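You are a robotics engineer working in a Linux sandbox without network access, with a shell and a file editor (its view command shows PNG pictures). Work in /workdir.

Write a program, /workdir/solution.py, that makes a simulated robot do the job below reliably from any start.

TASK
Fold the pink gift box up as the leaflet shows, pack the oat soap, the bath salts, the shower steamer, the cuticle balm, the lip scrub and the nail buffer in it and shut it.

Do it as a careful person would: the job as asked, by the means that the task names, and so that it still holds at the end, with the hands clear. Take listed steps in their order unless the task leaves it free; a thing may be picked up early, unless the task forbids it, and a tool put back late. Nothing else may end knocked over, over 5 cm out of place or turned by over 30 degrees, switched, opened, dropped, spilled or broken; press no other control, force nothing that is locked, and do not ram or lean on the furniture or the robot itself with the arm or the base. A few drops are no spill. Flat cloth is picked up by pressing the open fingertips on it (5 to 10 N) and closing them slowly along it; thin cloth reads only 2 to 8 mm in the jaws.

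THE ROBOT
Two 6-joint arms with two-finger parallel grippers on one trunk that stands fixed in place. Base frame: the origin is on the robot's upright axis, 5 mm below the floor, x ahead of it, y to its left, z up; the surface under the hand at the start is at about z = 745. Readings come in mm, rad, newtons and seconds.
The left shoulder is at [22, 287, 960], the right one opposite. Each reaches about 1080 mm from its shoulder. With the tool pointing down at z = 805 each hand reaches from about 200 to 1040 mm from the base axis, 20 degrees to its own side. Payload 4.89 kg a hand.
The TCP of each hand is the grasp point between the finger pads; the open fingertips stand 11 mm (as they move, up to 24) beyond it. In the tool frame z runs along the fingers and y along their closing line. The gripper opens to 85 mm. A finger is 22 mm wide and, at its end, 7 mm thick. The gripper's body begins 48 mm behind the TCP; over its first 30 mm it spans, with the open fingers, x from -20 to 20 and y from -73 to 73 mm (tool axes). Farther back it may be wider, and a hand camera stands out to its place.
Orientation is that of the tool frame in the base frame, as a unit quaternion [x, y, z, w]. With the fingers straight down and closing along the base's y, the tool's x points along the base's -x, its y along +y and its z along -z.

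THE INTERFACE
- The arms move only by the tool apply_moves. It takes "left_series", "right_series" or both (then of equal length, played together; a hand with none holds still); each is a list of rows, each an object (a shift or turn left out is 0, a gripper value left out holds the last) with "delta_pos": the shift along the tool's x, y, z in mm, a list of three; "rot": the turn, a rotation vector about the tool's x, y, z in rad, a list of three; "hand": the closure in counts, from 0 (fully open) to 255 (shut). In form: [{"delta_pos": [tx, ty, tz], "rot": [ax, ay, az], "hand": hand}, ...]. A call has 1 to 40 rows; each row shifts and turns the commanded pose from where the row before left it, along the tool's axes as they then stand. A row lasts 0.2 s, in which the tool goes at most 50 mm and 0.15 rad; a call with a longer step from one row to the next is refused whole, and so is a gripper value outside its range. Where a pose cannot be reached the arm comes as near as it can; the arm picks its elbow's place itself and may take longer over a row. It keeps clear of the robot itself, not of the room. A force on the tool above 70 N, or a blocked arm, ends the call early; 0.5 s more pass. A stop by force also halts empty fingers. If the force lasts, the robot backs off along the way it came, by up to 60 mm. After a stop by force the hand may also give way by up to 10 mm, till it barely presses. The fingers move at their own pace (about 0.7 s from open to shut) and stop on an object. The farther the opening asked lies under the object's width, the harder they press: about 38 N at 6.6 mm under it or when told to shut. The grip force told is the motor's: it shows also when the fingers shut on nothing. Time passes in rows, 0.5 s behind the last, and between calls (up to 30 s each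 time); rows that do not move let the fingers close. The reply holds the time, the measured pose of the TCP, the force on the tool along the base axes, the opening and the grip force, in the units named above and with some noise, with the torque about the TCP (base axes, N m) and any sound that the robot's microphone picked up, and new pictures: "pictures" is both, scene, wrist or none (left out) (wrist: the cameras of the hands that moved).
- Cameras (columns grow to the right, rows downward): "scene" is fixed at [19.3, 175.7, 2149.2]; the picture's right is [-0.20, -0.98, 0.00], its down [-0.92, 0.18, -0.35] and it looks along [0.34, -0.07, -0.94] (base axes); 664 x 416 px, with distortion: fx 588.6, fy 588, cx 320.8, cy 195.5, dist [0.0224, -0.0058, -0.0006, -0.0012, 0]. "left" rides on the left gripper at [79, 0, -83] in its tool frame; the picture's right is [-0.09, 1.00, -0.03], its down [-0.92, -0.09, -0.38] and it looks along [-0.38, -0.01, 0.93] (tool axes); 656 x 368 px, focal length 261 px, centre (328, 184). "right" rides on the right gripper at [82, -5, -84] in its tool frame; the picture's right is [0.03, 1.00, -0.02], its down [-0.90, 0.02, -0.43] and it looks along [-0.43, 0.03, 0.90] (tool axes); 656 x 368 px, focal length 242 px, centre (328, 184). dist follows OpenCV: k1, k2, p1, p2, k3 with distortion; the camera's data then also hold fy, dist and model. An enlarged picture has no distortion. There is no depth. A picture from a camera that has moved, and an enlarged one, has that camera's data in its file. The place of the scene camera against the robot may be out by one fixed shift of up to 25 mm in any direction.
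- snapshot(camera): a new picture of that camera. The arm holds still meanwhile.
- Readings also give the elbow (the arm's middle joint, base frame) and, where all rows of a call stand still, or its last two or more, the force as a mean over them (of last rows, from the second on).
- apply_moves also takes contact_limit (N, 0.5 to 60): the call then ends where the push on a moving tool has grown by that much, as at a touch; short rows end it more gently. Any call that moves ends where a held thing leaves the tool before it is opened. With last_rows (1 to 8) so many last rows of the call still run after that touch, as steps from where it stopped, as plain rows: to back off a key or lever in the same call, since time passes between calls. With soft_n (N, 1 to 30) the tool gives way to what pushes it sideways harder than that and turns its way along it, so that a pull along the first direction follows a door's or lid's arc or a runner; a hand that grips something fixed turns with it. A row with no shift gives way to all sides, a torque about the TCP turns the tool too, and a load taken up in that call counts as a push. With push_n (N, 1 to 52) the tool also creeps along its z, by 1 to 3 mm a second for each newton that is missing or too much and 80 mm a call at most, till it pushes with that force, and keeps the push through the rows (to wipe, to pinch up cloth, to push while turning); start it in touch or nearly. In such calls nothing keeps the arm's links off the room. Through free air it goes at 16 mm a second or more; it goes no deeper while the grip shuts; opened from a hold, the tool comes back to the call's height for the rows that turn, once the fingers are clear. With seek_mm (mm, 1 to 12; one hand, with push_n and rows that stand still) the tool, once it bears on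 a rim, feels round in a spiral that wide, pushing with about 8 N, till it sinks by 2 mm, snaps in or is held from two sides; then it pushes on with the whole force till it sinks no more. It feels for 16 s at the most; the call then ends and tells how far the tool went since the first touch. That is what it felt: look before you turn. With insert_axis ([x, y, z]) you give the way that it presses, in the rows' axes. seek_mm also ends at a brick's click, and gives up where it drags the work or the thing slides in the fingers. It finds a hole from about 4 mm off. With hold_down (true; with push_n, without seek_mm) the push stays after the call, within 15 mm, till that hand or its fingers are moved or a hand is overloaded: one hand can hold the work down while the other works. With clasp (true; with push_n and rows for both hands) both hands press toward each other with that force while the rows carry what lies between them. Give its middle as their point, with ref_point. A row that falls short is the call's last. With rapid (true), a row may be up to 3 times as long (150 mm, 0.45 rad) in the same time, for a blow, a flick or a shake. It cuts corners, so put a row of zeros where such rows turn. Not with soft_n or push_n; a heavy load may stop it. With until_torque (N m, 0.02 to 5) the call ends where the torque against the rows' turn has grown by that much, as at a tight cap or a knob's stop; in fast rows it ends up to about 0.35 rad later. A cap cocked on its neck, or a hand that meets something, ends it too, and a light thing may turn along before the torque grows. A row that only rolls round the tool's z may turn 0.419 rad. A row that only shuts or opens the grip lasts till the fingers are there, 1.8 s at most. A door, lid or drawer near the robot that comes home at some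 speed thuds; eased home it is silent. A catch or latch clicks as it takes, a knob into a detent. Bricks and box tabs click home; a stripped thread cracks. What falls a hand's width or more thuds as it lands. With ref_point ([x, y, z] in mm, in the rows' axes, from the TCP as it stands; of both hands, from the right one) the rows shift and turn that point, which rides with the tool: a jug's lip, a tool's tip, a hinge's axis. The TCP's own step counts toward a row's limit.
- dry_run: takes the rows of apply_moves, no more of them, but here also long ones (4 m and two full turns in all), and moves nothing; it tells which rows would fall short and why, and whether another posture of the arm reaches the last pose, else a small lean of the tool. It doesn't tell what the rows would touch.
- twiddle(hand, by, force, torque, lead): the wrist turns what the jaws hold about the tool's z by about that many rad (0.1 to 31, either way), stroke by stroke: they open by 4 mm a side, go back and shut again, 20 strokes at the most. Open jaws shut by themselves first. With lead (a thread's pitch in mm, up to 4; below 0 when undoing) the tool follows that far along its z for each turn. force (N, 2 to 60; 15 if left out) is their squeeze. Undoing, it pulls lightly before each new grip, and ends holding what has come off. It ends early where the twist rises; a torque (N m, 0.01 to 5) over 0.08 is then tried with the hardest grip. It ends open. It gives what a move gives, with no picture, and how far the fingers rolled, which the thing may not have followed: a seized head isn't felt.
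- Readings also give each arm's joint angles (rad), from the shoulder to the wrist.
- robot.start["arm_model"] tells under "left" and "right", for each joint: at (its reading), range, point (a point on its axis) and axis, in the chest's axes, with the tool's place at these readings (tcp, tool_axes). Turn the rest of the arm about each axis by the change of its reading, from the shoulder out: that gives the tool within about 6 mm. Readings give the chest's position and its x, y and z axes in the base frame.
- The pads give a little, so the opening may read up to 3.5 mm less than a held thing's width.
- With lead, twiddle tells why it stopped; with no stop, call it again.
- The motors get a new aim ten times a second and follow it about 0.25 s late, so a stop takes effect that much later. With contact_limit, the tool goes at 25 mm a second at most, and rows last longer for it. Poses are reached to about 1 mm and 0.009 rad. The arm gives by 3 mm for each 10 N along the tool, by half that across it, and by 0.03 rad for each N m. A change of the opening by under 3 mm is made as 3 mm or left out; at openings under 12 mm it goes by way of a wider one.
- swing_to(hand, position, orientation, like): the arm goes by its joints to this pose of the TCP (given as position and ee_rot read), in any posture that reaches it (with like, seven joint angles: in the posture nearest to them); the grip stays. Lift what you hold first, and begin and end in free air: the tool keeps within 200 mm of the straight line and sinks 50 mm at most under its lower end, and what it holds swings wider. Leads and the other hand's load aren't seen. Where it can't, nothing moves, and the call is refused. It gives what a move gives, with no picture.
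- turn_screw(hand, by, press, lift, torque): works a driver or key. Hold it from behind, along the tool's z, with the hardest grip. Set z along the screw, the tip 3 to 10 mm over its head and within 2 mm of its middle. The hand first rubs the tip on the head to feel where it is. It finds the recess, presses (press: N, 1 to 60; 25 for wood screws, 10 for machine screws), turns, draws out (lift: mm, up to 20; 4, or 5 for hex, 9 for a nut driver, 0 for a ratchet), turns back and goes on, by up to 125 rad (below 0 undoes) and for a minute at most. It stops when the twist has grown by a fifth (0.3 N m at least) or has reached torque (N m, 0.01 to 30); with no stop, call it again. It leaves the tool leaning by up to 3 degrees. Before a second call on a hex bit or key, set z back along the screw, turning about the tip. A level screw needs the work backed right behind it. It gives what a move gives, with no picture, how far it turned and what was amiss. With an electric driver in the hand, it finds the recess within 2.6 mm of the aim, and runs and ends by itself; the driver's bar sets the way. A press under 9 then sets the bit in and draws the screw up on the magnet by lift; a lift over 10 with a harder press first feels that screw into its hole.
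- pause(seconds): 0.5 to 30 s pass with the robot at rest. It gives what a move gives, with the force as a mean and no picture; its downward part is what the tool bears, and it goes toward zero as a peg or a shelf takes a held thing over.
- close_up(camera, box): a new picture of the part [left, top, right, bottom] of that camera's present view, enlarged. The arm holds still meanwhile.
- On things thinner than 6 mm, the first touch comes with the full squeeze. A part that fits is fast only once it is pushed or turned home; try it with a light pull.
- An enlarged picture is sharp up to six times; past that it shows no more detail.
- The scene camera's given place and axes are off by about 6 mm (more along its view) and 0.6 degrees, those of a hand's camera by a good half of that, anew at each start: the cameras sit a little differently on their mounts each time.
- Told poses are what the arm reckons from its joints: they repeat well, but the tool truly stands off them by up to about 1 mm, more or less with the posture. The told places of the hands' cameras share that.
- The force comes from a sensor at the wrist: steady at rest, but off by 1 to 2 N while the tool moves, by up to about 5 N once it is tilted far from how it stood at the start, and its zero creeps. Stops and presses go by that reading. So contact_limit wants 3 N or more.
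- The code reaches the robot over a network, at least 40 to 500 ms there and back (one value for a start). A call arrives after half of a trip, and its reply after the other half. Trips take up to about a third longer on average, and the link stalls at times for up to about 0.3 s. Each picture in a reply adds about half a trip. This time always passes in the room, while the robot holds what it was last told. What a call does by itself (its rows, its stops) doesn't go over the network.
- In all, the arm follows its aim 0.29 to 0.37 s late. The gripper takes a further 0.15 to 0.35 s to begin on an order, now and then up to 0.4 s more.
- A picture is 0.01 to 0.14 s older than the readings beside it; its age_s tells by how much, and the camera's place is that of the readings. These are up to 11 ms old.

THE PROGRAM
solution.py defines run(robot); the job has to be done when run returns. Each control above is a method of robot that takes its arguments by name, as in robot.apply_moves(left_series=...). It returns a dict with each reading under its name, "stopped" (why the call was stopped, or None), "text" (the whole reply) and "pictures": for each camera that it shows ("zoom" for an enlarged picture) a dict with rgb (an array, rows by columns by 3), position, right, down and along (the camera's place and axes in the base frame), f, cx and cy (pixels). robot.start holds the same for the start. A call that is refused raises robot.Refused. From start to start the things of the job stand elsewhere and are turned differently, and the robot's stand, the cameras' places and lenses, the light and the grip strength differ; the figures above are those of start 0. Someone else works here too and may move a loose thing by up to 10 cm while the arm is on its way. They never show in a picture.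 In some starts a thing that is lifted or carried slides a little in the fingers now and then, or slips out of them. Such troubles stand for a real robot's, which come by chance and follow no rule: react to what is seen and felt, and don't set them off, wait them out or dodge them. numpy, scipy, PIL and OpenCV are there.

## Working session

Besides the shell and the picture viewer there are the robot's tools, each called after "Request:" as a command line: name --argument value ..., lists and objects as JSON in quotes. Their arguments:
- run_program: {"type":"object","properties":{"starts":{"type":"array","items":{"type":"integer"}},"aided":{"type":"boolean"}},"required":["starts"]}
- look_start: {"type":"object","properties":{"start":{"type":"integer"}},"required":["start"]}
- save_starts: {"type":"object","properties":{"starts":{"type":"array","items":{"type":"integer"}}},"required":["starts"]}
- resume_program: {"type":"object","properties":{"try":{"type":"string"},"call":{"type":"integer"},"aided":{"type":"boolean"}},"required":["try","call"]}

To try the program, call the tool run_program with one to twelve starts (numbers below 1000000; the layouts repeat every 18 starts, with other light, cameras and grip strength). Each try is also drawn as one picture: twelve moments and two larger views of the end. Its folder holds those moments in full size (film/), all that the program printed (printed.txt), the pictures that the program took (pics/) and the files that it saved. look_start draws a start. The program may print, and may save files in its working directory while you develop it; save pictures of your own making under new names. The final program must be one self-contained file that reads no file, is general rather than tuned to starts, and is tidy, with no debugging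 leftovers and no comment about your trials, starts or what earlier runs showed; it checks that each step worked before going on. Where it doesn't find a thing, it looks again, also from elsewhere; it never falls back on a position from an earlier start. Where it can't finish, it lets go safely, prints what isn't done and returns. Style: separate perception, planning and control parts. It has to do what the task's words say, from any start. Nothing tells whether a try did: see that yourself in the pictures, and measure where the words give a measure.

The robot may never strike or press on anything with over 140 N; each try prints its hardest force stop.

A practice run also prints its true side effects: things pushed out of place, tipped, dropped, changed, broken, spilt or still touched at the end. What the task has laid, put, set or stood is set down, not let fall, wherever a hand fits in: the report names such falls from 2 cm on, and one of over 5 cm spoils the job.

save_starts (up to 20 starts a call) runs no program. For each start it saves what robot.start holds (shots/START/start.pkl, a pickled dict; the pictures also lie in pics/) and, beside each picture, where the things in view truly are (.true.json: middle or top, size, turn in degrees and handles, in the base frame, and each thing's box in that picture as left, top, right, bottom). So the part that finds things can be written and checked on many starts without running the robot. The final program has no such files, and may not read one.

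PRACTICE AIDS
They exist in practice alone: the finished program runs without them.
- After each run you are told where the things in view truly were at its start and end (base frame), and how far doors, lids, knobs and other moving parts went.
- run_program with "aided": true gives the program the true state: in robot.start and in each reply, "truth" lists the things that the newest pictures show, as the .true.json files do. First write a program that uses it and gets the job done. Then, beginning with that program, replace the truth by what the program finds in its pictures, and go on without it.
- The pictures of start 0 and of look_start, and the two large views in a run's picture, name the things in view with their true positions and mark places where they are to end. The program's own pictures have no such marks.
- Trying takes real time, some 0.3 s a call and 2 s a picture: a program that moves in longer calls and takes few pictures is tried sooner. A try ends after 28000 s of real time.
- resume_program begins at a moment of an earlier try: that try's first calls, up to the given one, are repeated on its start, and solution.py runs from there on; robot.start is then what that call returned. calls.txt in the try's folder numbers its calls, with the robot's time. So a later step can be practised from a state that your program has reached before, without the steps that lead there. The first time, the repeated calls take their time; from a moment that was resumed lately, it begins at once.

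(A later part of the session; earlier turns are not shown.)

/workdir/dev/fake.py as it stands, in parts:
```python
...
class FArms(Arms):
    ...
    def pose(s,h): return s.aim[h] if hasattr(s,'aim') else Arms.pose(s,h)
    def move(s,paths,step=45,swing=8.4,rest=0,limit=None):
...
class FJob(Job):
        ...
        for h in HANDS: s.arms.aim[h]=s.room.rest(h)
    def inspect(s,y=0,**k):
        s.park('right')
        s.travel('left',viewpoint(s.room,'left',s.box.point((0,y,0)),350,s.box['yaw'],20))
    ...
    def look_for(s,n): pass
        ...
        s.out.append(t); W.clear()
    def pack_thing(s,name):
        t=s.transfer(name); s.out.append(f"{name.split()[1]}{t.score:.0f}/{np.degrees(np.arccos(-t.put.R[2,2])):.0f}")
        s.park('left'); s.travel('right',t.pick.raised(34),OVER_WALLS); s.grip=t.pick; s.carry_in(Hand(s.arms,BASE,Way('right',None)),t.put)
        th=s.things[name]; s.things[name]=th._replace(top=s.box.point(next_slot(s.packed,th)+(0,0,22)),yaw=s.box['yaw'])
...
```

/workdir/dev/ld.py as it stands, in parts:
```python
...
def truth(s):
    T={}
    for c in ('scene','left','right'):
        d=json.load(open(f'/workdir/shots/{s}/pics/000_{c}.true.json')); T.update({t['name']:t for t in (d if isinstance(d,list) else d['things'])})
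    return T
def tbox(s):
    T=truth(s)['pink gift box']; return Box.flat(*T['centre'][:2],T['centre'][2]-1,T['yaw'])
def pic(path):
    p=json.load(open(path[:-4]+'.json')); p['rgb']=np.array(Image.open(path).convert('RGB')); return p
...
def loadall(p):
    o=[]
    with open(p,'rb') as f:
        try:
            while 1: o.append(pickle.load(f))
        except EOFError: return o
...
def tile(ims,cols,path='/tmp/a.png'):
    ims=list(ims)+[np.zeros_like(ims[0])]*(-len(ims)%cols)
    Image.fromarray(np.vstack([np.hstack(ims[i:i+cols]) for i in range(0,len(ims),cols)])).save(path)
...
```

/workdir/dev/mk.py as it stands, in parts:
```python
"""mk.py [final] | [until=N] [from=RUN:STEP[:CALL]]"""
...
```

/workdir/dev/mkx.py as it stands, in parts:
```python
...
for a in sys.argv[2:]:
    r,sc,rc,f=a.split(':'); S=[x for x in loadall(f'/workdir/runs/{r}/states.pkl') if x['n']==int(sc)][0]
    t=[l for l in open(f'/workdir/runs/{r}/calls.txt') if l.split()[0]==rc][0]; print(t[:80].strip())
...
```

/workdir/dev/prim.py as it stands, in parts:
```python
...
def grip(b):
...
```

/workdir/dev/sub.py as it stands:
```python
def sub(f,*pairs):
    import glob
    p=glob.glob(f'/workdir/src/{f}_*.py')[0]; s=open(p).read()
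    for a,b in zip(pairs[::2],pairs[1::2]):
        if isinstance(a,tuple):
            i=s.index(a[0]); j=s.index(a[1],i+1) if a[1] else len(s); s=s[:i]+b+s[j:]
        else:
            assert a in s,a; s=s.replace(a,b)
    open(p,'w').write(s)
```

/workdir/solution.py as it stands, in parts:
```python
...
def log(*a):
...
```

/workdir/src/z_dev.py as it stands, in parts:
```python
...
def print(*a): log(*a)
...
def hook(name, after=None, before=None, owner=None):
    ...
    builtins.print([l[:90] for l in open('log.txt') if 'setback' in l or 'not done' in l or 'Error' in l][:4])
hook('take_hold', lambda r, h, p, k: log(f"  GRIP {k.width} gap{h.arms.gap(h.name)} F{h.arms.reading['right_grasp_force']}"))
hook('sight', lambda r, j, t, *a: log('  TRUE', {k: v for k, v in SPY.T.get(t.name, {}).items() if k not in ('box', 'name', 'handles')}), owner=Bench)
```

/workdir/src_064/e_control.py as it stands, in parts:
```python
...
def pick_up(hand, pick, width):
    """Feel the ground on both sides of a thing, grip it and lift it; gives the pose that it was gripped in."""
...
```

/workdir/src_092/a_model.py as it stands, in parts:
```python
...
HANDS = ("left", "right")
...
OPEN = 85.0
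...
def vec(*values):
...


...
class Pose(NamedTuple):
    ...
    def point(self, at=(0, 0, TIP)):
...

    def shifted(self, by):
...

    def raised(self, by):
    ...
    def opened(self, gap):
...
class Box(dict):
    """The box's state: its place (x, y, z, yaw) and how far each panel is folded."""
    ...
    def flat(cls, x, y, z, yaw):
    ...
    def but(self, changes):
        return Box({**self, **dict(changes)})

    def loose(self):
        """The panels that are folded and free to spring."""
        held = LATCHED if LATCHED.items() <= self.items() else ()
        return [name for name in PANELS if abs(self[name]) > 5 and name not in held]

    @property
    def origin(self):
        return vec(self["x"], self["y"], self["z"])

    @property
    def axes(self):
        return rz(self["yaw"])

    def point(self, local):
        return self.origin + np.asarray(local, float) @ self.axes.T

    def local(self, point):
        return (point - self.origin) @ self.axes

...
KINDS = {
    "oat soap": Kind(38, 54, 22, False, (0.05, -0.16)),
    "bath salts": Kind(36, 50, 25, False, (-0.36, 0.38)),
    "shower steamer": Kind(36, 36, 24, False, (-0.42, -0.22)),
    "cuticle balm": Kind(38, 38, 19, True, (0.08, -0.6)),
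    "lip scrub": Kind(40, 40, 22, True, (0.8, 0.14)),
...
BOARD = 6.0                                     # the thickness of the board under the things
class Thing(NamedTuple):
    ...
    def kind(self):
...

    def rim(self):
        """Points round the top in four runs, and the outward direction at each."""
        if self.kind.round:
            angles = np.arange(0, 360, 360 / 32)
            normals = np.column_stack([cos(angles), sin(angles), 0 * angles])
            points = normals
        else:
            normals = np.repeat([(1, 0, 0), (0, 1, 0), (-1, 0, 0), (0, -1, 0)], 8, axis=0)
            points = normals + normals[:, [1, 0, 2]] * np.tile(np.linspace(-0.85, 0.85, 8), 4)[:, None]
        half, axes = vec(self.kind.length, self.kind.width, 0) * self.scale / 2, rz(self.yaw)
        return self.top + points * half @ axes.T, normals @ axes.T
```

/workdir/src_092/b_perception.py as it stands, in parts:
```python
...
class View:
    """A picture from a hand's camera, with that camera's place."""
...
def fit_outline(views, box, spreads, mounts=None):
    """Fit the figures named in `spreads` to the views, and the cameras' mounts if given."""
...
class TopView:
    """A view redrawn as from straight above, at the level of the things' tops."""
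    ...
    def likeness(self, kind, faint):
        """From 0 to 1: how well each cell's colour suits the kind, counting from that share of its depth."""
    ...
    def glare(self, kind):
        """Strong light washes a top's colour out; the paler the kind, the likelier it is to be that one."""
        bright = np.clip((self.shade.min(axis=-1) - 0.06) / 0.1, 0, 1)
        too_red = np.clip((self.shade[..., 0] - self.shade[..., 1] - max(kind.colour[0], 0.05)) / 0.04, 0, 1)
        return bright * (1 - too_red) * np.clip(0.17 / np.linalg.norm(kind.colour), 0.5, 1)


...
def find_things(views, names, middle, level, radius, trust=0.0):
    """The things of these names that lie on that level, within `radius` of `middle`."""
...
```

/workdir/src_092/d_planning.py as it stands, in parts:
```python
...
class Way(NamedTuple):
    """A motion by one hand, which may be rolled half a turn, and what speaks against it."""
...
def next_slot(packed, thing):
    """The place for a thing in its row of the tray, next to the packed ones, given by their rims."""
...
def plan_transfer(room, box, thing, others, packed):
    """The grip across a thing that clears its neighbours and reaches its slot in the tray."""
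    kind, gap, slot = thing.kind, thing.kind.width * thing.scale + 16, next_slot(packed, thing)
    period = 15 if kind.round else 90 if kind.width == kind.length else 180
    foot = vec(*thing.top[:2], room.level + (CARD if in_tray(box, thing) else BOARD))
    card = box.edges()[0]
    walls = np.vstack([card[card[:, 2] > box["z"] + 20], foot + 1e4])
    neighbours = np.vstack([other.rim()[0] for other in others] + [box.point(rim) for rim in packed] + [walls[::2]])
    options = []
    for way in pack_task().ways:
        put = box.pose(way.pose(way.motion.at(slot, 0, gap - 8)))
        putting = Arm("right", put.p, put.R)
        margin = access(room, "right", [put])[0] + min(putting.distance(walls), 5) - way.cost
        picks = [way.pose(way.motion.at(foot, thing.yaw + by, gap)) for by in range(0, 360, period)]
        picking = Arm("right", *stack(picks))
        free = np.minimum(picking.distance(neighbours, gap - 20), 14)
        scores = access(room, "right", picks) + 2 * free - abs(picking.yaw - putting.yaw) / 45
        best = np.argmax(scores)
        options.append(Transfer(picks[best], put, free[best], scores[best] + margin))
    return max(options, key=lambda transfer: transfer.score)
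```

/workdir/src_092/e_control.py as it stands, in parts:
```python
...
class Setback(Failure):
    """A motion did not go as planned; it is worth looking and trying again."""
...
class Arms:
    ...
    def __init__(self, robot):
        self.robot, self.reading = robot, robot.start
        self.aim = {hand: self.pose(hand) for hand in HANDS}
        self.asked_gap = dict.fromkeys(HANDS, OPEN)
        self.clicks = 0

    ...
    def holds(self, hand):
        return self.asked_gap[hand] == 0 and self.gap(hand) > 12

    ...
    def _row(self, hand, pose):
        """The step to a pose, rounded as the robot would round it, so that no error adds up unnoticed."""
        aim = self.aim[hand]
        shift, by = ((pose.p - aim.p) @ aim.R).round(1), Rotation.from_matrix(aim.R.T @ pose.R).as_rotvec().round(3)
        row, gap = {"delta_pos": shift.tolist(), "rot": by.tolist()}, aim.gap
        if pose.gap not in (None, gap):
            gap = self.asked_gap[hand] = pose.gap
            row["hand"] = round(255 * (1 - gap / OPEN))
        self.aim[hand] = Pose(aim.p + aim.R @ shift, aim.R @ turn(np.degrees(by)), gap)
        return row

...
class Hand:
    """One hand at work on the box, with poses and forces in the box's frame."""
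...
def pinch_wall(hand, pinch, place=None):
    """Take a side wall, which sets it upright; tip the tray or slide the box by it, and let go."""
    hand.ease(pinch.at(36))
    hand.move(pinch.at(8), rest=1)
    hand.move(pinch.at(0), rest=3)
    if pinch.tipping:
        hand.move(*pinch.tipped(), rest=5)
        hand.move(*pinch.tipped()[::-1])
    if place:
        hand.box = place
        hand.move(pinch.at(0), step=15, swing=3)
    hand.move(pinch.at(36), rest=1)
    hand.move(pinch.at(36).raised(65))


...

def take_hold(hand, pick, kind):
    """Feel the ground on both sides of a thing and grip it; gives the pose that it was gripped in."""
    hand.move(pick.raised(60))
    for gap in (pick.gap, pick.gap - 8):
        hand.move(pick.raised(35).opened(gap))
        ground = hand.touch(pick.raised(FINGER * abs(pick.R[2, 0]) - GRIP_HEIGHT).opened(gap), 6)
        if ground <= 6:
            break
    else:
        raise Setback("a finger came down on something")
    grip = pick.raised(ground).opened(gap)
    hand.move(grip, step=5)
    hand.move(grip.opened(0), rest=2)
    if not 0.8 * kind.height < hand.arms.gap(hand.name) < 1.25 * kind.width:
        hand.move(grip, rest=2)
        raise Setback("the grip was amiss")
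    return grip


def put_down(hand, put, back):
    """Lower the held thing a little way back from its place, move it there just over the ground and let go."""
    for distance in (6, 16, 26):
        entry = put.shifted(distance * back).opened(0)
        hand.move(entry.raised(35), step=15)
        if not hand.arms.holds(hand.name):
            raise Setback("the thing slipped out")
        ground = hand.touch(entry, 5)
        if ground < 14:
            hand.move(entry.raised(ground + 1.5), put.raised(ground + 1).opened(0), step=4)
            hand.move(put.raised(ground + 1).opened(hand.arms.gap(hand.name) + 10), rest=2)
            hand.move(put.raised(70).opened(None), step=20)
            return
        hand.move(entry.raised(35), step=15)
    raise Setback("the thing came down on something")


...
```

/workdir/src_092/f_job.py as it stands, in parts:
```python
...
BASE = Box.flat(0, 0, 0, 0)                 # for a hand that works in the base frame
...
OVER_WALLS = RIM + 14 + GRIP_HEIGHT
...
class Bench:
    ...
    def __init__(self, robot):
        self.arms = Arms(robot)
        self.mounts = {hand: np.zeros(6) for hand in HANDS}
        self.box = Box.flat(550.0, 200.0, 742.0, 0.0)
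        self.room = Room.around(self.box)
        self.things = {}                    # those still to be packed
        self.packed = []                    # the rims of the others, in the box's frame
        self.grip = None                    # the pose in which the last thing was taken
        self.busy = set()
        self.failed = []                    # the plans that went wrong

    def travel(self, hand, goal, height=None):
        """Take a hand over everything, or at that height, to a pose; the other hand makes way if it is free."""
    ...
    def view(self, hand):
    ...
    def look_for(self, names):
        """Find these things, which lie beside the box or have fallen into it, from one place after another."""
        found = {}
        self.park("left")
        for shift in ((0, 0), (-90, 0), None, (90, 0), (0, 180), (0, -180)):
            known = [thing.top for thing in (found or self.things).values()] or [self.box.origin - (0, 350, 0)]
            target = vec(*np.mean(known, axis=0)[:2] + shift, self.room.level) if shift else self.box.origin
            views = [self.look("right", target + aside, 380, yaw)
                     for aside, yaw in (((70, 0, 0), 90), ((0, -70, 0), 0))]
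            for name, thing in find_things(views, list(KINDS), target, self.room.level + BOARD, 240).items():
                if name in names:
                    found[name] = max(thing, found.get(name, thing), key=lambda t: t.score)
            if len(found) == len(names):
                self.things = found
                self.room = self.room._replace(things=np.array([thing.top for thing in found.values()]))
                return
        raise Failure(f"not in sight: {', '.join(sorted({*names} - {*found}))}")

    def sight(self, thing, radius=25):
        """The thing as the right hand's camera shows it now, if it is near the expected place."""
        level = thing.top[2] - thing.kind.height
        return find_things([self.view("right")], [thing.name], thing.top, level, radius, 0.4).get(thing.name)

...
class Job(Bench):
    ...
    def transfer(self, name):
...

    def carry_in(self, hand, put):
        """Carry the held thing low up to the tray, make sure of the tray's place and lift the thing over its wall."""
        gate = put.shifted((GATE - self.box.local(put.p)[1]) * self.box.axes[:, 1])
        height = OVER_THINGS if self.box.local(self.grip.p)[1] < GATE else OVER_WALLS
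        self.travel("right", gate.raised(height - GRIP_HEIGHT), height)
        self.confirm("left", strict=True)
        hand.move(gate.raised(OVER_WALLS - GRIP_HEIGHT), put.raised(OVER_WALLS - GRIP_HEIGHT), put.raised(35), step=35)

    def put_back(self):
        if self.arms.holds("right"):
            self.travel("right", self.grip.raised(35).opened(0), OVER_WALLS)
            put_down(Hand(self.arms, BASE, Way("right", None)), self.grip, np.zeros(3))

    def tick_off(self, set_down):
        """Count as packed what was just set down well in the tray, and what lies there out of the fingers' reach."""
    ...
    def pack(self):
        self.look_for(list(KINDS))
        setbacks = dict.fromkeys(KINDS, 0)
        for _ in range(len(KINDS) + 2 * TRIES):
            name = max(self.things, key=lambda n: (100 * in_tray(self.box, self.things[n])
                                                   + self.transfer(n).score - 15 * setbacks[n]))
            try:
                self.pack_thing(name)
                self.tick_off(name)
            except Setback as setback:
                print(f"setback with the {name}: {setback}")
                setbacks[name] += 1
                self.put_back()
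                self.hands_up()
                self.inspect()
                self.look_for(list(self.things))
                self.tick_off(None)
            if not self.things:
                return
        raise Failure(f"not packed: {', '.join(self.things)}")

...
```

```bash
cd /workdir; cat > /tmp/e.py <<'E'
exec(open('dev/sub.py').read())
sub('e',
'''        self.asked_gap = dict.fromkeys(HANDS, OPEN)
''','',
'''        return self.asked_gap[hand] == 0 and self.gap(hand) > 12''',
'''        return self.reading[f"{hand}_grasp_force"] > 3 and self.gap(hand) > 12''',
'gap = self.asked_gap[hand] = pose.gap','gap = pose.gap',
'def take_hold(hand, pick, kind):','def take_hold(hand, pick, thing):',
('''    hand.move(grip.opened(0), rest=2)''','def put_down'),
'''    squeeze(hand, grip, thing.width)
    if not hand.arms.holds(hand.name) or hand.arms.gap(hand.name) > 1.25 * thing.kind.width:
        hand.move(grip, rest=2)
        raise Setback("the grip was amiss")
    return grip


def squeeze(hand, grip, width):
    """Close the jaws to just under a thing's width, since their full force can crack a light carton."""
    for gap in np.arange(width - 4.5, 12, -3):
        hand.move(grip.opened(gap))
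        if hand.arms.gap(hand.name) > gap + 2.6:
            break


''',
'entry = put.shifted(distance * back).opened(0)','entry = put.shifted(distance * back)',
'put.raised(ground + 1).opened(0), step=4','put.raised(ground + 1), step=4',
'put.raised(70).opened(None)','put.raised(70)',
'''let go."""
    for distance in (6, 16, 26):''','''let go."""
    put = put.opened(None)
    for distance in (6, 16, 26):''')
sub('a','''    def rim(self):
        """Points round the top''','''    @property
    def width(self):
        return self.kind.width * self.scale

    def rim(self):
        """Points round the top''')
sub('d','thing.kind.width * thing.scale + 16','thing.width + 16')
sub('f',
'''        self.grip = None  ''','''        self.table = np.ones(3)             # its colour round the things, for looks that show too little of it
        self.grip = None  ''',
'''            if len(found) == len(names):
''','''            if shift == (0, 0):
                self.table = np.mean([view.table for view in views], axis=0)
            if len(found) == len(names):
''',
('''        level = thing.top[2] - thing.kind.height''','    def inspect'),
'''        view, level = self.view("right"), thing.top[2] - thing.kind.height
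        view.table = self.table * view.table[1] / self.table[1]
        return find_things([view], [thing.name], thing.top, level, radius, 0.4).get(thing.name)

''',
('    def pack_thing','    def carry_in'),
'''    def pick_up(self, name, wary):
        """Lift a thing. A wary hand gives up unless it sees the thing in its place before the grip and in the grip."""
        hand, pick = Hand(self.arms, BASE, Way("right", None)), self.transfer(name).pick
        self.travel("right", pick.shifted(-75 * pick.R[:, 2]), OVER_WALLS)
        seen = self.sight(self.things[name])
        if wary and not seen:
            raise Setback("it is not where it was")
        thing = self.things[name] = seen or self.things[name]
        pick, put, *_ = self.transfer(name)
        self.grip = take_hold(hand, pick, thing)
        if wary and np.linalg.norm((self.sight(thing, 45) or thing).top - thing.top) > 11:
            hand.move(self.grip, rest=2)
            raise Setback("it was gripped by its end")
        hand.move(self.grip.raised(34).opened(None), step=12)
        if not self.arms.holds("right"):
            raise Setback("it slipped out")
        return hand, put.opened(None)

    def pack_thing(self, name, wary):
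        hand, put = self.pick_up(name, wary)
        self.carry_in(hand, put)
        put_down(hand, put, -self.box.axes[:, 0])
        thing = self.things[name]
        meant = thing._replace(top=self.box.point(next_slot(self.packed, thing) + (0, 0, thing.kind.height)))
        self.things[name] = self.sight(meant) or meant
        if self.things[name] is meant:
            self.look_for(list(self.things))
        self.tick_off(name)

''',
'self.grip.raised(35).opened(0), OVER_WALLS','self.grip.raised(35).opened(None), OVER_WALLS',
'''                self.pack_thing(name)
                self.tick_off(name)
''','''                self.pack_thing(name, wary=setbacks[name] < 2)
''')
sub('z',"hook('take_hold', lambda r, h, p, k: log(f\"  GRIP {k.width} gap","hook('take_hold', lambda r, h, p, k: log(f\"  GRIP {k.name} {k.width:.1f} gap",("hook('sight'",None),'')
E
python3 /tmp/e.py; cat dev/fakeall.sh; cat dev/fake.py | head -70
```

```text
cd /workdir; (python3 dev/fake.py 0 1 2 3 4 5 6 7 8 > /tmp/o1 2>&1 &  python3 dev/fake.py 9 10 11 12 13 14 15 16 17 > /tmp/o2 2>&1; wait); cat /tmp/o1 /tmp/o2 | uniq | sed -E 's/(Flap|Fork|Pinch|FrontLift|Roll|Shut):([lr]f?)(20|1[0-9]) /\2 /g; s/[a-z]+(6[5-9]|7[0-9])\/0 //g; s/Pinch\[/[/g'
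exec(open('/workdir/dev/ld.py').read())
PLACE=('x','y','yaw'); V='-v' in sys.argv
class FakeRobot:
    Refused=KeyError
    def __init__(s,n): s.start=start(n)
class FArms(Arms):
    job=None; worst={}; rows=0
    def pose(s,h): return s.aim[h] if hasattr(s,'aim') else Arms.pose(s,h)
    def move(s,paths,step=45,swing=8.4,rest=0,limit=None):
        tr=waypoints(s.aim,paths,step,swing); s.rows+=len(next(iter(tr.values())))+3+rest
        for h,t in tr.items():
            a=Arm(h,*stack(t)); o=s.aim[OTHER[h]]
            for k,v in (('room',s.job.room.margin(a).min()),('clear',a.clearance(Arm(OTHER[h],o.p,o.R)) if len(tr)==1 else 99)):
                s.worst[k]=min(s.worst.get(k,99),v)
                if V and v<3:
                    O=Arm(OTHER[h],o.p,o.R); As=[Arm(h,q.p,q.R) for q in t]
                    i=int(np.argmin([s.job.room.margin(x) if k=='room' else x.clearance(O) for x in As])); x=As[i]
                    D=np.linalg.norm(x.balls[:,None]-O.balls,axis=-1)
                    s.job.out.append(f"  {k} {v:.0f} {h} row{i}/{len(t)} p{x.p.round()} yaw{x.yaw:.0f} slack{x.slack:.0f} other{o.p.round()} limbs{D.min()-100:.0f}{np.unravel_index(D.argmin(),D.shape)[0]},{np.unravel_index(D.argmin(),D.shape)[1]} hh{x.distance(O.points(HAND_EDGES)):.0f} hb{x.distance(O.balls[1:])-50:.0f} bh{O.distance(x.balls[1:])-50:.0f}")
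        for h,t in tr.items(): s.aim[h]=t[-1]
        return False
class FJob(Job):
    def __init__(s,n):
        Job.__init__(s,FakeRobot(n)); s.arms=FArms(FakeRobot(n)); s.arms.job=s; s.arms.clicks=1; s.out=[]
        s.box=tbox(n); T=truth(n)
        s.things={k:Thing(k,vec(*T[k]['centre'][:2],T[k]['foot_top_z'][1]),T[k]['yaw']+90,1,1) for k in KINDS if k in T}
        s.room=Room.around(s.box)._replace(things=np.array([t.top for t in s.things.values()]))
        s.room=s.room._replace(far=max(s.room.far,FOOT[n%18]-35),near=json.load(open('/workdir/dev/edge.json'))[n%18])
        for h in HANDS: s.arms.aim[h]=s.room.rest(h)
    def inspect(s,y=0,**k):
        s.park('right')
        s.travel('left',viewpoint(s.room,'left',s.box.point((0,y,0)),350,s.box['yaw'],20))
    def confirm(s,h,**k): pass
    def look_for(s,n): pass
    def hold_down(s,hand,hold):
        hand.move(hold.pose)
        if hold.pose.point()[1] > HALF_Y: s.box = s.box.but(LID_FLAT)
    def perform(s,task,work,check=False):
        p=plan_task(s.room,s.box,task); place=getattr(work,'keywords',{}).get('place')
        def w(hand,m):
            hand.move(*m.poses())
            if isinstance(m,Push): s.box=s.box.but({'x':s.box['x']+m.distance})
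            if place: hand.box=place; hand.move(*m.poses()[::-1])
        Job.perform(s,task,w,check)
        W=s.arms.worst; t=f"{type(p.way.motion).__name__}{'' if not place else [round(place[k]-s.box[k]) for k in PLACE]}:{p.way.hand[0]}{'f'*p.way.flipped}{p.margin:.0f}"
        if V and p.hold: t+=f" hold{np.round(p.hold.pose.point()[:2]).tolist()} to{bearing(-p.hold.pose.R[:,2]):.0f}/{np.degrees(np.arccos(-p.hold.pose.R[2,2])):.0f} cam{bearing(p.hold.pose.R[:,0]):.0f}"
        if min(W.values())<min(p.margin-3,5): t+=f"(r{W['room']:.0f} c{W['clear']:.0f})"
        s.out.append(t); W.clear()
    def pack_thing(s,name):
        t=s.transfer(name); s.out.append(f"{name.split()[1]}{t.score:.0f}/{np.degrees(np.arccos(-t.put.R[2,2])):.0f}")
        s.park('left'); s.travel('right',t.pick.raised(34),OVER_WALLS); s.grip=t.pick; s.carry_in(Hand(s.arms,BASE,Way('right',None)),t.put)
        th=s.things[name]; s.things[name]=th._replace(top=s.box.point(next_slot(s.packed,th)+(0,0,22)),yaw=s.box['yaw'])
FOOT=json.load(open('/workdir/dev/foot.json'))
if __name__=='__main__':
  for n in [int(a) for a in sys.argv[1:] if a!='-v'] or range(18):
    t=time.time(); j=FJob(n)
    try:
        for name,f in j.steps()[1:]: f()
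    except Failure as e: j.out.append(f'FAIL {e}')
    print(n,('\n' if V else ' ').join(j.out).replace(', ',','),f'{time.time()-t:.0f}s rows={j.arms.rows}',flush=True)
```

```bash
cd /workdir; sed -i 's/def pack_thing(s,name):/def pack_thing(s,name,wary):/; s/yaw=s.box\[.yaw.\])$/yaw=s.box["yaw"]); s.tick_off(name)/' dev/fake.py; cat > /tmp/v.py <<'E'
exec(open('dev/ld.py').read())
box=Box.flat(700,100,740,0)
g=lambda n: View('right',pic(f'runs/092_start3000/pics/{n}_right.png'),np.zeros(6),box)
ref=(g(516).table+g(518).table)/2
for a,b in ((581,589),(642,649),(740,747)):
    V=[g(n) for n in (a,b)]
    v=V[1]; 
    tcp=v.position+v.axes@(np.array([[0.03,1,-.02],[-.9,.02,-.43],[-.43,.03,.9]])@-vec(82,-5,-84))+(18,0,0)
    level=tcp[2]-20-7
    for v,r in zip(V,(25,45)):
        v.table=ref*v.table[1]/ref[1]
        t=find_things([v],['oat soap'],tcp,level,r,0.4)['oat soap']
        print(tcp,t.top-tcp,t.yaw,t.scale,t.score)
E
python3 /tmp/v.py; python3 dev/fake.py 14 | cut -c1-400; python3 dev/mk.py
```

```text
[776.3 -61.  767.1] [ 1.5 10.  -5. ] 91.0 1.1050000000000002 0.3427737869091841
[776.3 -61.  767.1] [ 7.  34.5 -5. ] 10.0 1.06 0.32149340651845754
[776.4 -58.8 767.8] [ 1.5  4.5 -5. ] 91.0 1.105 0.35965001562625154
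[776.4 -58.8 767.8] [ 4.5 34.5 -5. ] 9.0 0.97 0.37518414655388915
[775.9 -58.6 767.8] [ 1.5  4.  -5. ] 91.0 1.1050000000000002 0.3578576301029684
[775.9 -58.6 767.8] [ 4.5 36.  -5. ] 6.0 1.0 0.3714875985619513
14 Flap:lf20 Pinch[0,0,8]:l20 Flap:r20 Fork:l18 Fork:l20 FrontLift:r20 Pinch:l20 Pinch:l20 Roll:r20 Fork:l20 Pinch[20,-80,0]:l20 Fork:l20 Pinch[0,40,8]:l20 Pinch:r20 Flap:lf20 Pinch[20,120,-16]:l20 Flap:l20 Flap:l20 balm73/0 scrub73/0 buffer72/0 steamer73/0 salts62/12 soap73/0 Pinch[0,-80,0]:l20 Shut:l20 23s rows=1960
```

```bash
cd /workdir; cat > /tmp/v.py <<'E'
exec(open('dev/ld.py').read())
box=Box.flat(700,2000,740,0)
import collections
D=collections.defaultdict(list)
for r in sorted(glob.glob('runs/092_*')+glob.glob('runs/087_*')+glob.glob('runs/078_*')):
    fs=sorted(glob.glob(r+'/pics/*_right.png'),key=lambda f:int(f.split('/')[-1].split('_')[0]))[1:]
    N=[int(f.split('/')[-1].split('_')[0]) for f in fs]
    Z=[json.load(open(f[:-4]+'.json'))['position'][2] for f in fs]
    ref=None; got=set()
    for i,f in enumerate(fs[:-1]):
        if Z[i]>1080 and Z[i+1]>1080 and N[i]>300: ref=sum(View('right',pic(q),np.zeros(6),box).table for q in fs[i:i+2])/2
        if ref is not None and 55<Z[i]-Z[i+1]<90 and Z[i+1]<900 and N[i+1]-N[i]<10:
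            v=View('right',pic(f),np.zeros(6),box)
            c=np.median(v.rgb[172:200,312:340].reshape(-1,3),axis=0)
            # follow the finger axis
            w=View('right',pic(fs[i+1]),np.zeros(6),box); z=w.position-v.position; z/=np.linalg.norm(z)
            s=np.log(c/ref*ref[1]/v.table[1]+0.04); ch=s[[0,2]]-s[1]
            k=min(KINDS,key=lambda k:np.linalg.norm(ch-KINDS[k].colour))
            if k not in got: D[k].append((r[-4:],*(100*ch).round().astype(int).tolist(),int(c.max()))); got.add(k)
for k,v in D.items():
    a=np.array([x[1:3] for x in v]); print(k,KINDS[k].colour,np.median(a,axis=0),np.percentile(a,[10,90],axis=0).T.tolist())
print(D['oat soap'])
E
python3 /tmp/v.py
```

```text
oat soap (0.05, -0.16) [ 2. -8.] [[-10.0, 13.0], [-20.0, 12.0]]
lip scrub (0.8, 0.14) [75.5 18.5] [[49.5, 99.4], [8.700000000000001, 26.1]]
bath salts (-0.36, 0.38) [-32.  35.] [[-46.0, -15.899999999999999], [25.8, 45.0]]
shower steamer (-0.42, -0.22) [-30. -12.] [[-41.0, -24.0], [-24.2, -2.1999999999999957]]
cuticle balm (0.08, -0.6) [  9. -52.] [[-0.6999999999999993, 10.6], [-68.2, -41.5]]
nail buffer (-0.7, 0.18) [-64.  18.] [[-80.0, -56.0], [6.0, 24.0]]
[('2005', 2, -11, 228), ('2011', -1, -19, 207), ('2020', -8, 13, 78), ('2026', 4, -10, 178), ('2027', -15, 5, 129), ('2028', 5, -17, 229), ('2032', -15, 2, 244), ('2042', -8, 8, 109), ('2010', 2, 12, 89), ('2065', -2, 1, 90), ('2073', -2, 1, 191), ('2074', 6, -5, 219), ('2076', -4, -2, 125), ('2078', 6, -36, 229), ('2079', 3, -10, 207), ('2080', 17, -20, 135), ('2083', 32, 21, 244), ('2086', 32, 7, 190), ('2088', -4, -9, 234), ('3000', 5, 18, 78), ('3001', 2, -10, 248), ('3002', -10, 4, 253), ('3003', 4, 8, 124), ('3005', 0, -11, 253), ('3007', 13, -36, 194), ('3008', 1, -31, 249), ('3010', -14, -18, 253), ('3011',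 7, -10, 170), ('3013', 1, -16, 220), ('3014', 4, -8, 197), ('3017', -8, 7, 158)]
```

```bash
cd /workdir; cat > /tmp/v.py <<'E'
exec(open('dev/ld.py').read())
box=Box.flat(700,100,740,0)
np.set_printoptions(precision=2)
g=lambda n: View('right',pic(f'runs/092_start3000/pics/{n}_right.png'),np.zeros(6),box)
ref=(g(516).table+g(518).table)/2
ims=[]; k=KINDS['oat soap']
for n in (516,518,642,649):
    v=g(n); v.table=ref*v.table[1]/ref[1]
    top=TopView(v,vec(778,-55,0),762,85)
    s=np.median(top.shade[50:64,50:64].reshape(-1,3),axis=0); print(n,s[1],s[[0,2]]-s[1])
    gray=lambda a: np.dstack([np.clip(a*255,0,255)]*3)
    ims+=[cv2.resize(x.astype(np.uint8),None,fx=2.5,fy=2.5) for x in (np.clip(np.exp(top.shade)*128,0,255),gray(top.likeness(k,0)),gray(top.glare(k)),gray(top.likeness(k,.38)))]
    print(find_things([v],['oat soap'],vec(778,-55,0),740,10,0.001))
tile(ims,4)
E
python3 /tmp/v.py
```

```text
516 0.2935257 [ 0.09 -0.04]
{'oat soap': Thing(name='oat soap', top=array([775. , -57.5, 762. ]), yaw=np.float64(90.0), scale=np.float64(1.09), score=np.float64(0.3948967256696682))}
518 0.46188715 [ 0.09 -0.01]
{'oat soap': Thing(name='oat soap', top=array([773., -55., 762.]), yaw=np.float64(92.0), scale=np.float64(1.06), score=np.float64(0.32336578132051236))}
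642 0.43455 [ 0.09 -0.03]
{'oat soap': Thing(name='oat soap', top=array([777.5, -54. , 762. ]), yaw=np.float64(90.0), scale=np.float64(1.1050000000000002), score=np.float64(0.3182356689835356))}
649 -0.27120864 [ 0.18 -0.13]
{'oat soap': Thing(name='oat soap', top=array([779. , -50.5, 762. ]), yaw=np.float64(88.0), scale=np.float64(1.12), score=np.float64(0.24721900860667537))}
```

View /tmp/a.png

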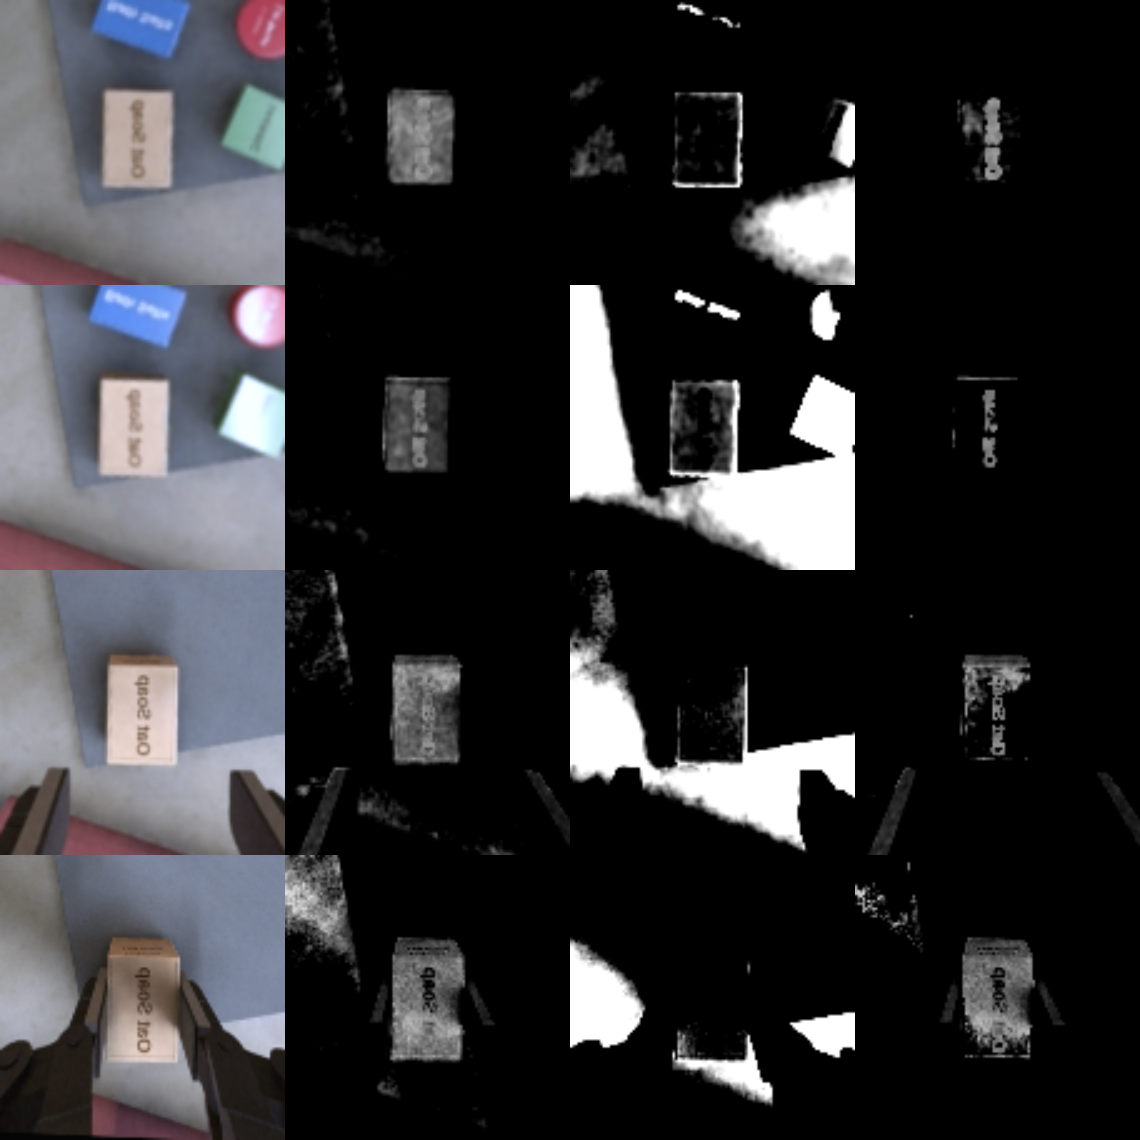

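```bash
cd /workdir; cat > dev/surveys.py <<'E'
exec(open('/workdir/dev/ld.py').read())
import os
def surveys():
    """start -> (views of the things, truth, level)"""
    out={}
    for r in sorted(glob.glob('/workdir/runs/*_start*'),reverse=True):
        s=int(r.split('start')[1]); k=int(r.split('/')[-1][:3])
        if s in out or k<55: continue
        fs=sorted(glob.glob(r+'/pics/*_right.png'),key=lambda f:int(f.split('/')[-1].split('_')[0]))[1:]
        if len(fs)<5 or int(fs[4].split('/')[-1].split('_')[0])>40 or int(fs[0].split('/')[-1].split('_')[0])<15: continue
        T=truth(s%18); box=tbox(s%18); m=np.zeros(6)
        if os.path.exists(r+'/states.pkl'):
            S=[x for x in loadall(r+'/states.pkl') if x['n']>=25]
            if S: box=Box(S[0]['box']); m=S[0]['mounts']['right']
        else:
            V=[View('right',pic(f),m,box) for f in fs[:3]]; f=fit_outline(V,box,{'z':10},{'right':m}); box,m=f.box,f.mounts['right']
        box=Box.flat(box['x'],box['y'],box['z'],box['yaw'])
        out[s]=(fs[3:5],m,dict(box),{k:T[k] for k in KINDS if k in T})
    return out
if __name__=='__main__':
    O=surveys(); pickle.dump(O,open('/tmp/surveys.pkl','wb')); np.set_printoptions(precision=2)
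    rows=[]
    for s,(fs,m,box,T) in sorted(O.items(),key=lambda x:x[0]%18):
        if 'oat soap' not in T: continue
        box=Box(box); o=[]
        for f in fs:
            top=TopView(View('right',pic(f),m,box),vec(*T['oat soap']['centre']),box['z']+28,10)
            q=np.median(top.shade.reshape(-1,3),axis=0); o.append((100*vec(q[0]-q[1],q[2]-q[1],q[1])).round().astype(int).tolist())
        rows.append(f"{s%18}:{o[0]}{o[1]}".replace(' ',''))
    print(*rows)
E
python3 dev/surveys.py
```

```text
0:[1,-14,17][0,-18,20] 0:[-7,-4,34][-11,3,45] 0:[-1,-17,26][0,0,-322] 1:[3,-7,18][2,-1,30] 1:[7,-11,34][6,-11,56] 1:[2,-9,14][2,-5,26] 1:[4,-10,14][3,-9,24] 2:[3,-10,34][2,-10,36] 2:[0,-17,48][3,-16,53] 2:[6,-16,36][4,-14,46] 2:[0,-9,52][-2,-6,55] 2:[0,-7,47][2,-5,50] 3:[3,-7,34][6,-12,32] 3:[8,-12,29][0,0,-322] 3:[4,-6,12][0,0,-322] 3:[5,-10,14][0,0,-322] 4:[-3,-8,41][-16,17,54] 4:[8,-8,44][-4,9,69] 4:[9,1,38][-10,11,66] 4:[5,-10,44][-6,18,73] 4:[2,-11,18][-9,21,44] 5:[7,-7,53][3,-3,60] 5:[4,-2,40][-2,8,55] 5:[0,-10,50][-4,0,50] 6:[3,-19,33][0,-17,42] 6:[-1,-14,44][-2,-13,54] 6:[3,-3,42][1,-4,43] 7:[1,-13,30][-3,-10,18] 7:[0,-13,27][0,-9,22] 7:[1,-9,40][-5,-4,50] 7:[0,-11,35][-5,-6,43] 8:[4,-9,41][4,-7,63] 8:[7,-14,25][3,-13,54] 8:[5,-10,44][2,-11,54] 8:[3,-16,9][-3,-11,38] 8:[1,-18,15][-1,-15,27] 8:[5,-13,36][-1,-11,59] 9:[2,-9,49][2,-9,56] 9:[5,-10,34][1,-1,47] 9:[1,-17,44][2,-18,41] 10:[8,-10,16][4,-1,34] 10:[5,-9,31][-1,-1,42] 10:[9,-18,25][3,-12,36] 10:[7,-10,36][6,-7,49] 11:[-7,-11,48][0,0,-322] 11:[5,-11,34][-5,-7,49] 11:[2,-11,40][0,0,-322] 11:[5,-16,22][0,-13,30] 11:[3,-14,26][4,-14,22] 11:[2,-5,51][-8,-5,60] 11:[1,-13,42][-5,-9,53] 12:[10,-5,39][8,-3,43] 12:[6,-25,60][4,-20,45] 12:[-4,-3,46][2,-2,45] 12:[6,-11,39][6,-10,41] 12:[4,-15,51][0,-13,58] 12:[2,-11,54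][0,-11,56] 12:[-5,4,58][3,-21,50] 13:[8,-11,36][7,-11,33] 13:[8,-15,8][0,0,-322] 13:[0,0,-322][0,0,-322] 13:[6,-26,4][0,0,-322] 13:[0,0,-322][0,0,-322] 13:[5,-12,19][3,-8,26] 14:[-4,-11,20][-11,-4,39] 14:[0,-14,43][-3,-12,52] 14:[4,-16,21][2,-15,26] 14:[5,-9,36][0,-5,50] 14:[4,-16,38][1,-15,47] 14:[4,-14,46][0,-11,55] 16:[3,-12,29][0,-10,45] 16:[5,-8,28][1,-8,47] 16:[1,-3,55][4,-8,66] 16:[0,-10,31][-3,-7,52] 17:[5,-17,32][2,-14,40] 17:[5,-20,19][1,-15,27] 17:[9,-14,2][6,-10,13] 17:[7,-11,36][6,-10,40] 17:[2,-14,6][-6,-14,21]
```

```bash
cd /workdir; cat > dev/surveys_eval.py <<'E'
exec(open('/workdir/dev/ld.py').read())
O=pickle.load(open('/tmp/surveys.pkl','rb')); part=int(sys.argv[1]); lo=[]
for s,(fs,m,box,T) in sorted(O.items())[part::2]:
    box=Box(box); views=[View('right',pic(f),m,box) for f in fs]
    F=find_things(views,list(KINDS),box.origin-(0,350,0),box['z']+BOARD,240)
    o=[f"{k.split()[1]}:{t.score:.2f}"+(f"{e.round().astype(int).tolist()}" if bad else '') for k,t in F.items() if (bad:=k in T and abs(e:=t.top[:2]-T[k]['centre'][:2]).max()>6) or t.score<0.45]+[f'-{k.split()[1]}' for k in KINDS if k not in F]
    if o: print(s,*o,end=' | ')
print()
E
run(){ (python3 dev/surveys_eval.py 0 >/tmp/o1 & python3 dev/surveys_eval.py 1 >/tmp/o2; wait; cat /tmp/o1 /tmp/o2); }; run
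cat > /tmp/e.py <<'E'
exec(open('dev/sub.py').read())
sub('b',('        too_red =','        return bright'),
'''        rosiness = self.shade @ (1, -1.4, 0.4) - max(kind.colour[0], 0.09)
''','bright * (1 - too_red) *','bright * np.clip(1 - rosiness / 0.05, 0, 1) *')
E
python3 /tmp/e.py; run
```

```text
6 scrub:0.41 | 21 -soap | 23 scrub:0.45 | 29 salts:0.43 | 38 scrub:0.45 | 108 salts:0.41[11, 9] | 2006 -buffer | 2011 -soap | 2015 balm:0.44 | 2026 scrub:0.41 | 2028 steamer:0.41 | 2064 balm:0.37 steamer:0.30 | 3000 steamer:0.41 soap:0.38 | 3002 steamer:0.42 | 
28 buffer:0.44 | 30 scrub:0.43 steamer:0.40 salts:0.39 | 33 balm:0.43 scrub:0.38 | 48 steamer:0.37 | 67 -soap | 105 scrub:0.41 | 107 balm:0.35 | 2010 steamer:0.34 | 2012 steamer:0.38 | 2063 salts:0.41 | 2065 soap:0.39 | 2080 steamer:0.44 scrub:0.38 balm:0.37 | 2083 salts:0.31[14, 2] -soap | 3001 -soap | 3007 scrub:0.39 | 3013 soap:0.41 | 
6 scrub:0.41 | 21 -soap | 23 scrub:0.45 | 29 salts:0.43 | 38 scrub:0.45 | 108 salts:0.41[11, 9] | 2006 -buffer | 2011 -soap | 2015 balm:0.44 | 2026 scrub:0.41 | 2028 steamer:0.41 | 2064 balm:0.37 steamer:0.30 | 3000 steamer:0.41 | 3002 steamer:0.42 | 
28 buffer:0.44 | 30 scrub:0.43 steamer:0.40 salts:0.39 | 33 balm:0.43 scrub:0.38 | 48 steamer:0.37 | 67 -soap | 105 scrub:0.41 | 107 balm:0.35 | 2010 steamer:0.34 | 2012 steamer:0.38 | 2063 salts:0.41 | 2065 soap:0.39 | 2080 steamer:0.44 scrub:0.38 balm:0.37 | 2083 salts:0.31[14, 2] -soap | 3001 -soap | 3007 scrub:0.39 | 3013 soap:0.41 | 
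```

```bash
cd /workdir; cp -r src src_097; python3 dev/mk.py
```

```text
(no output)
```

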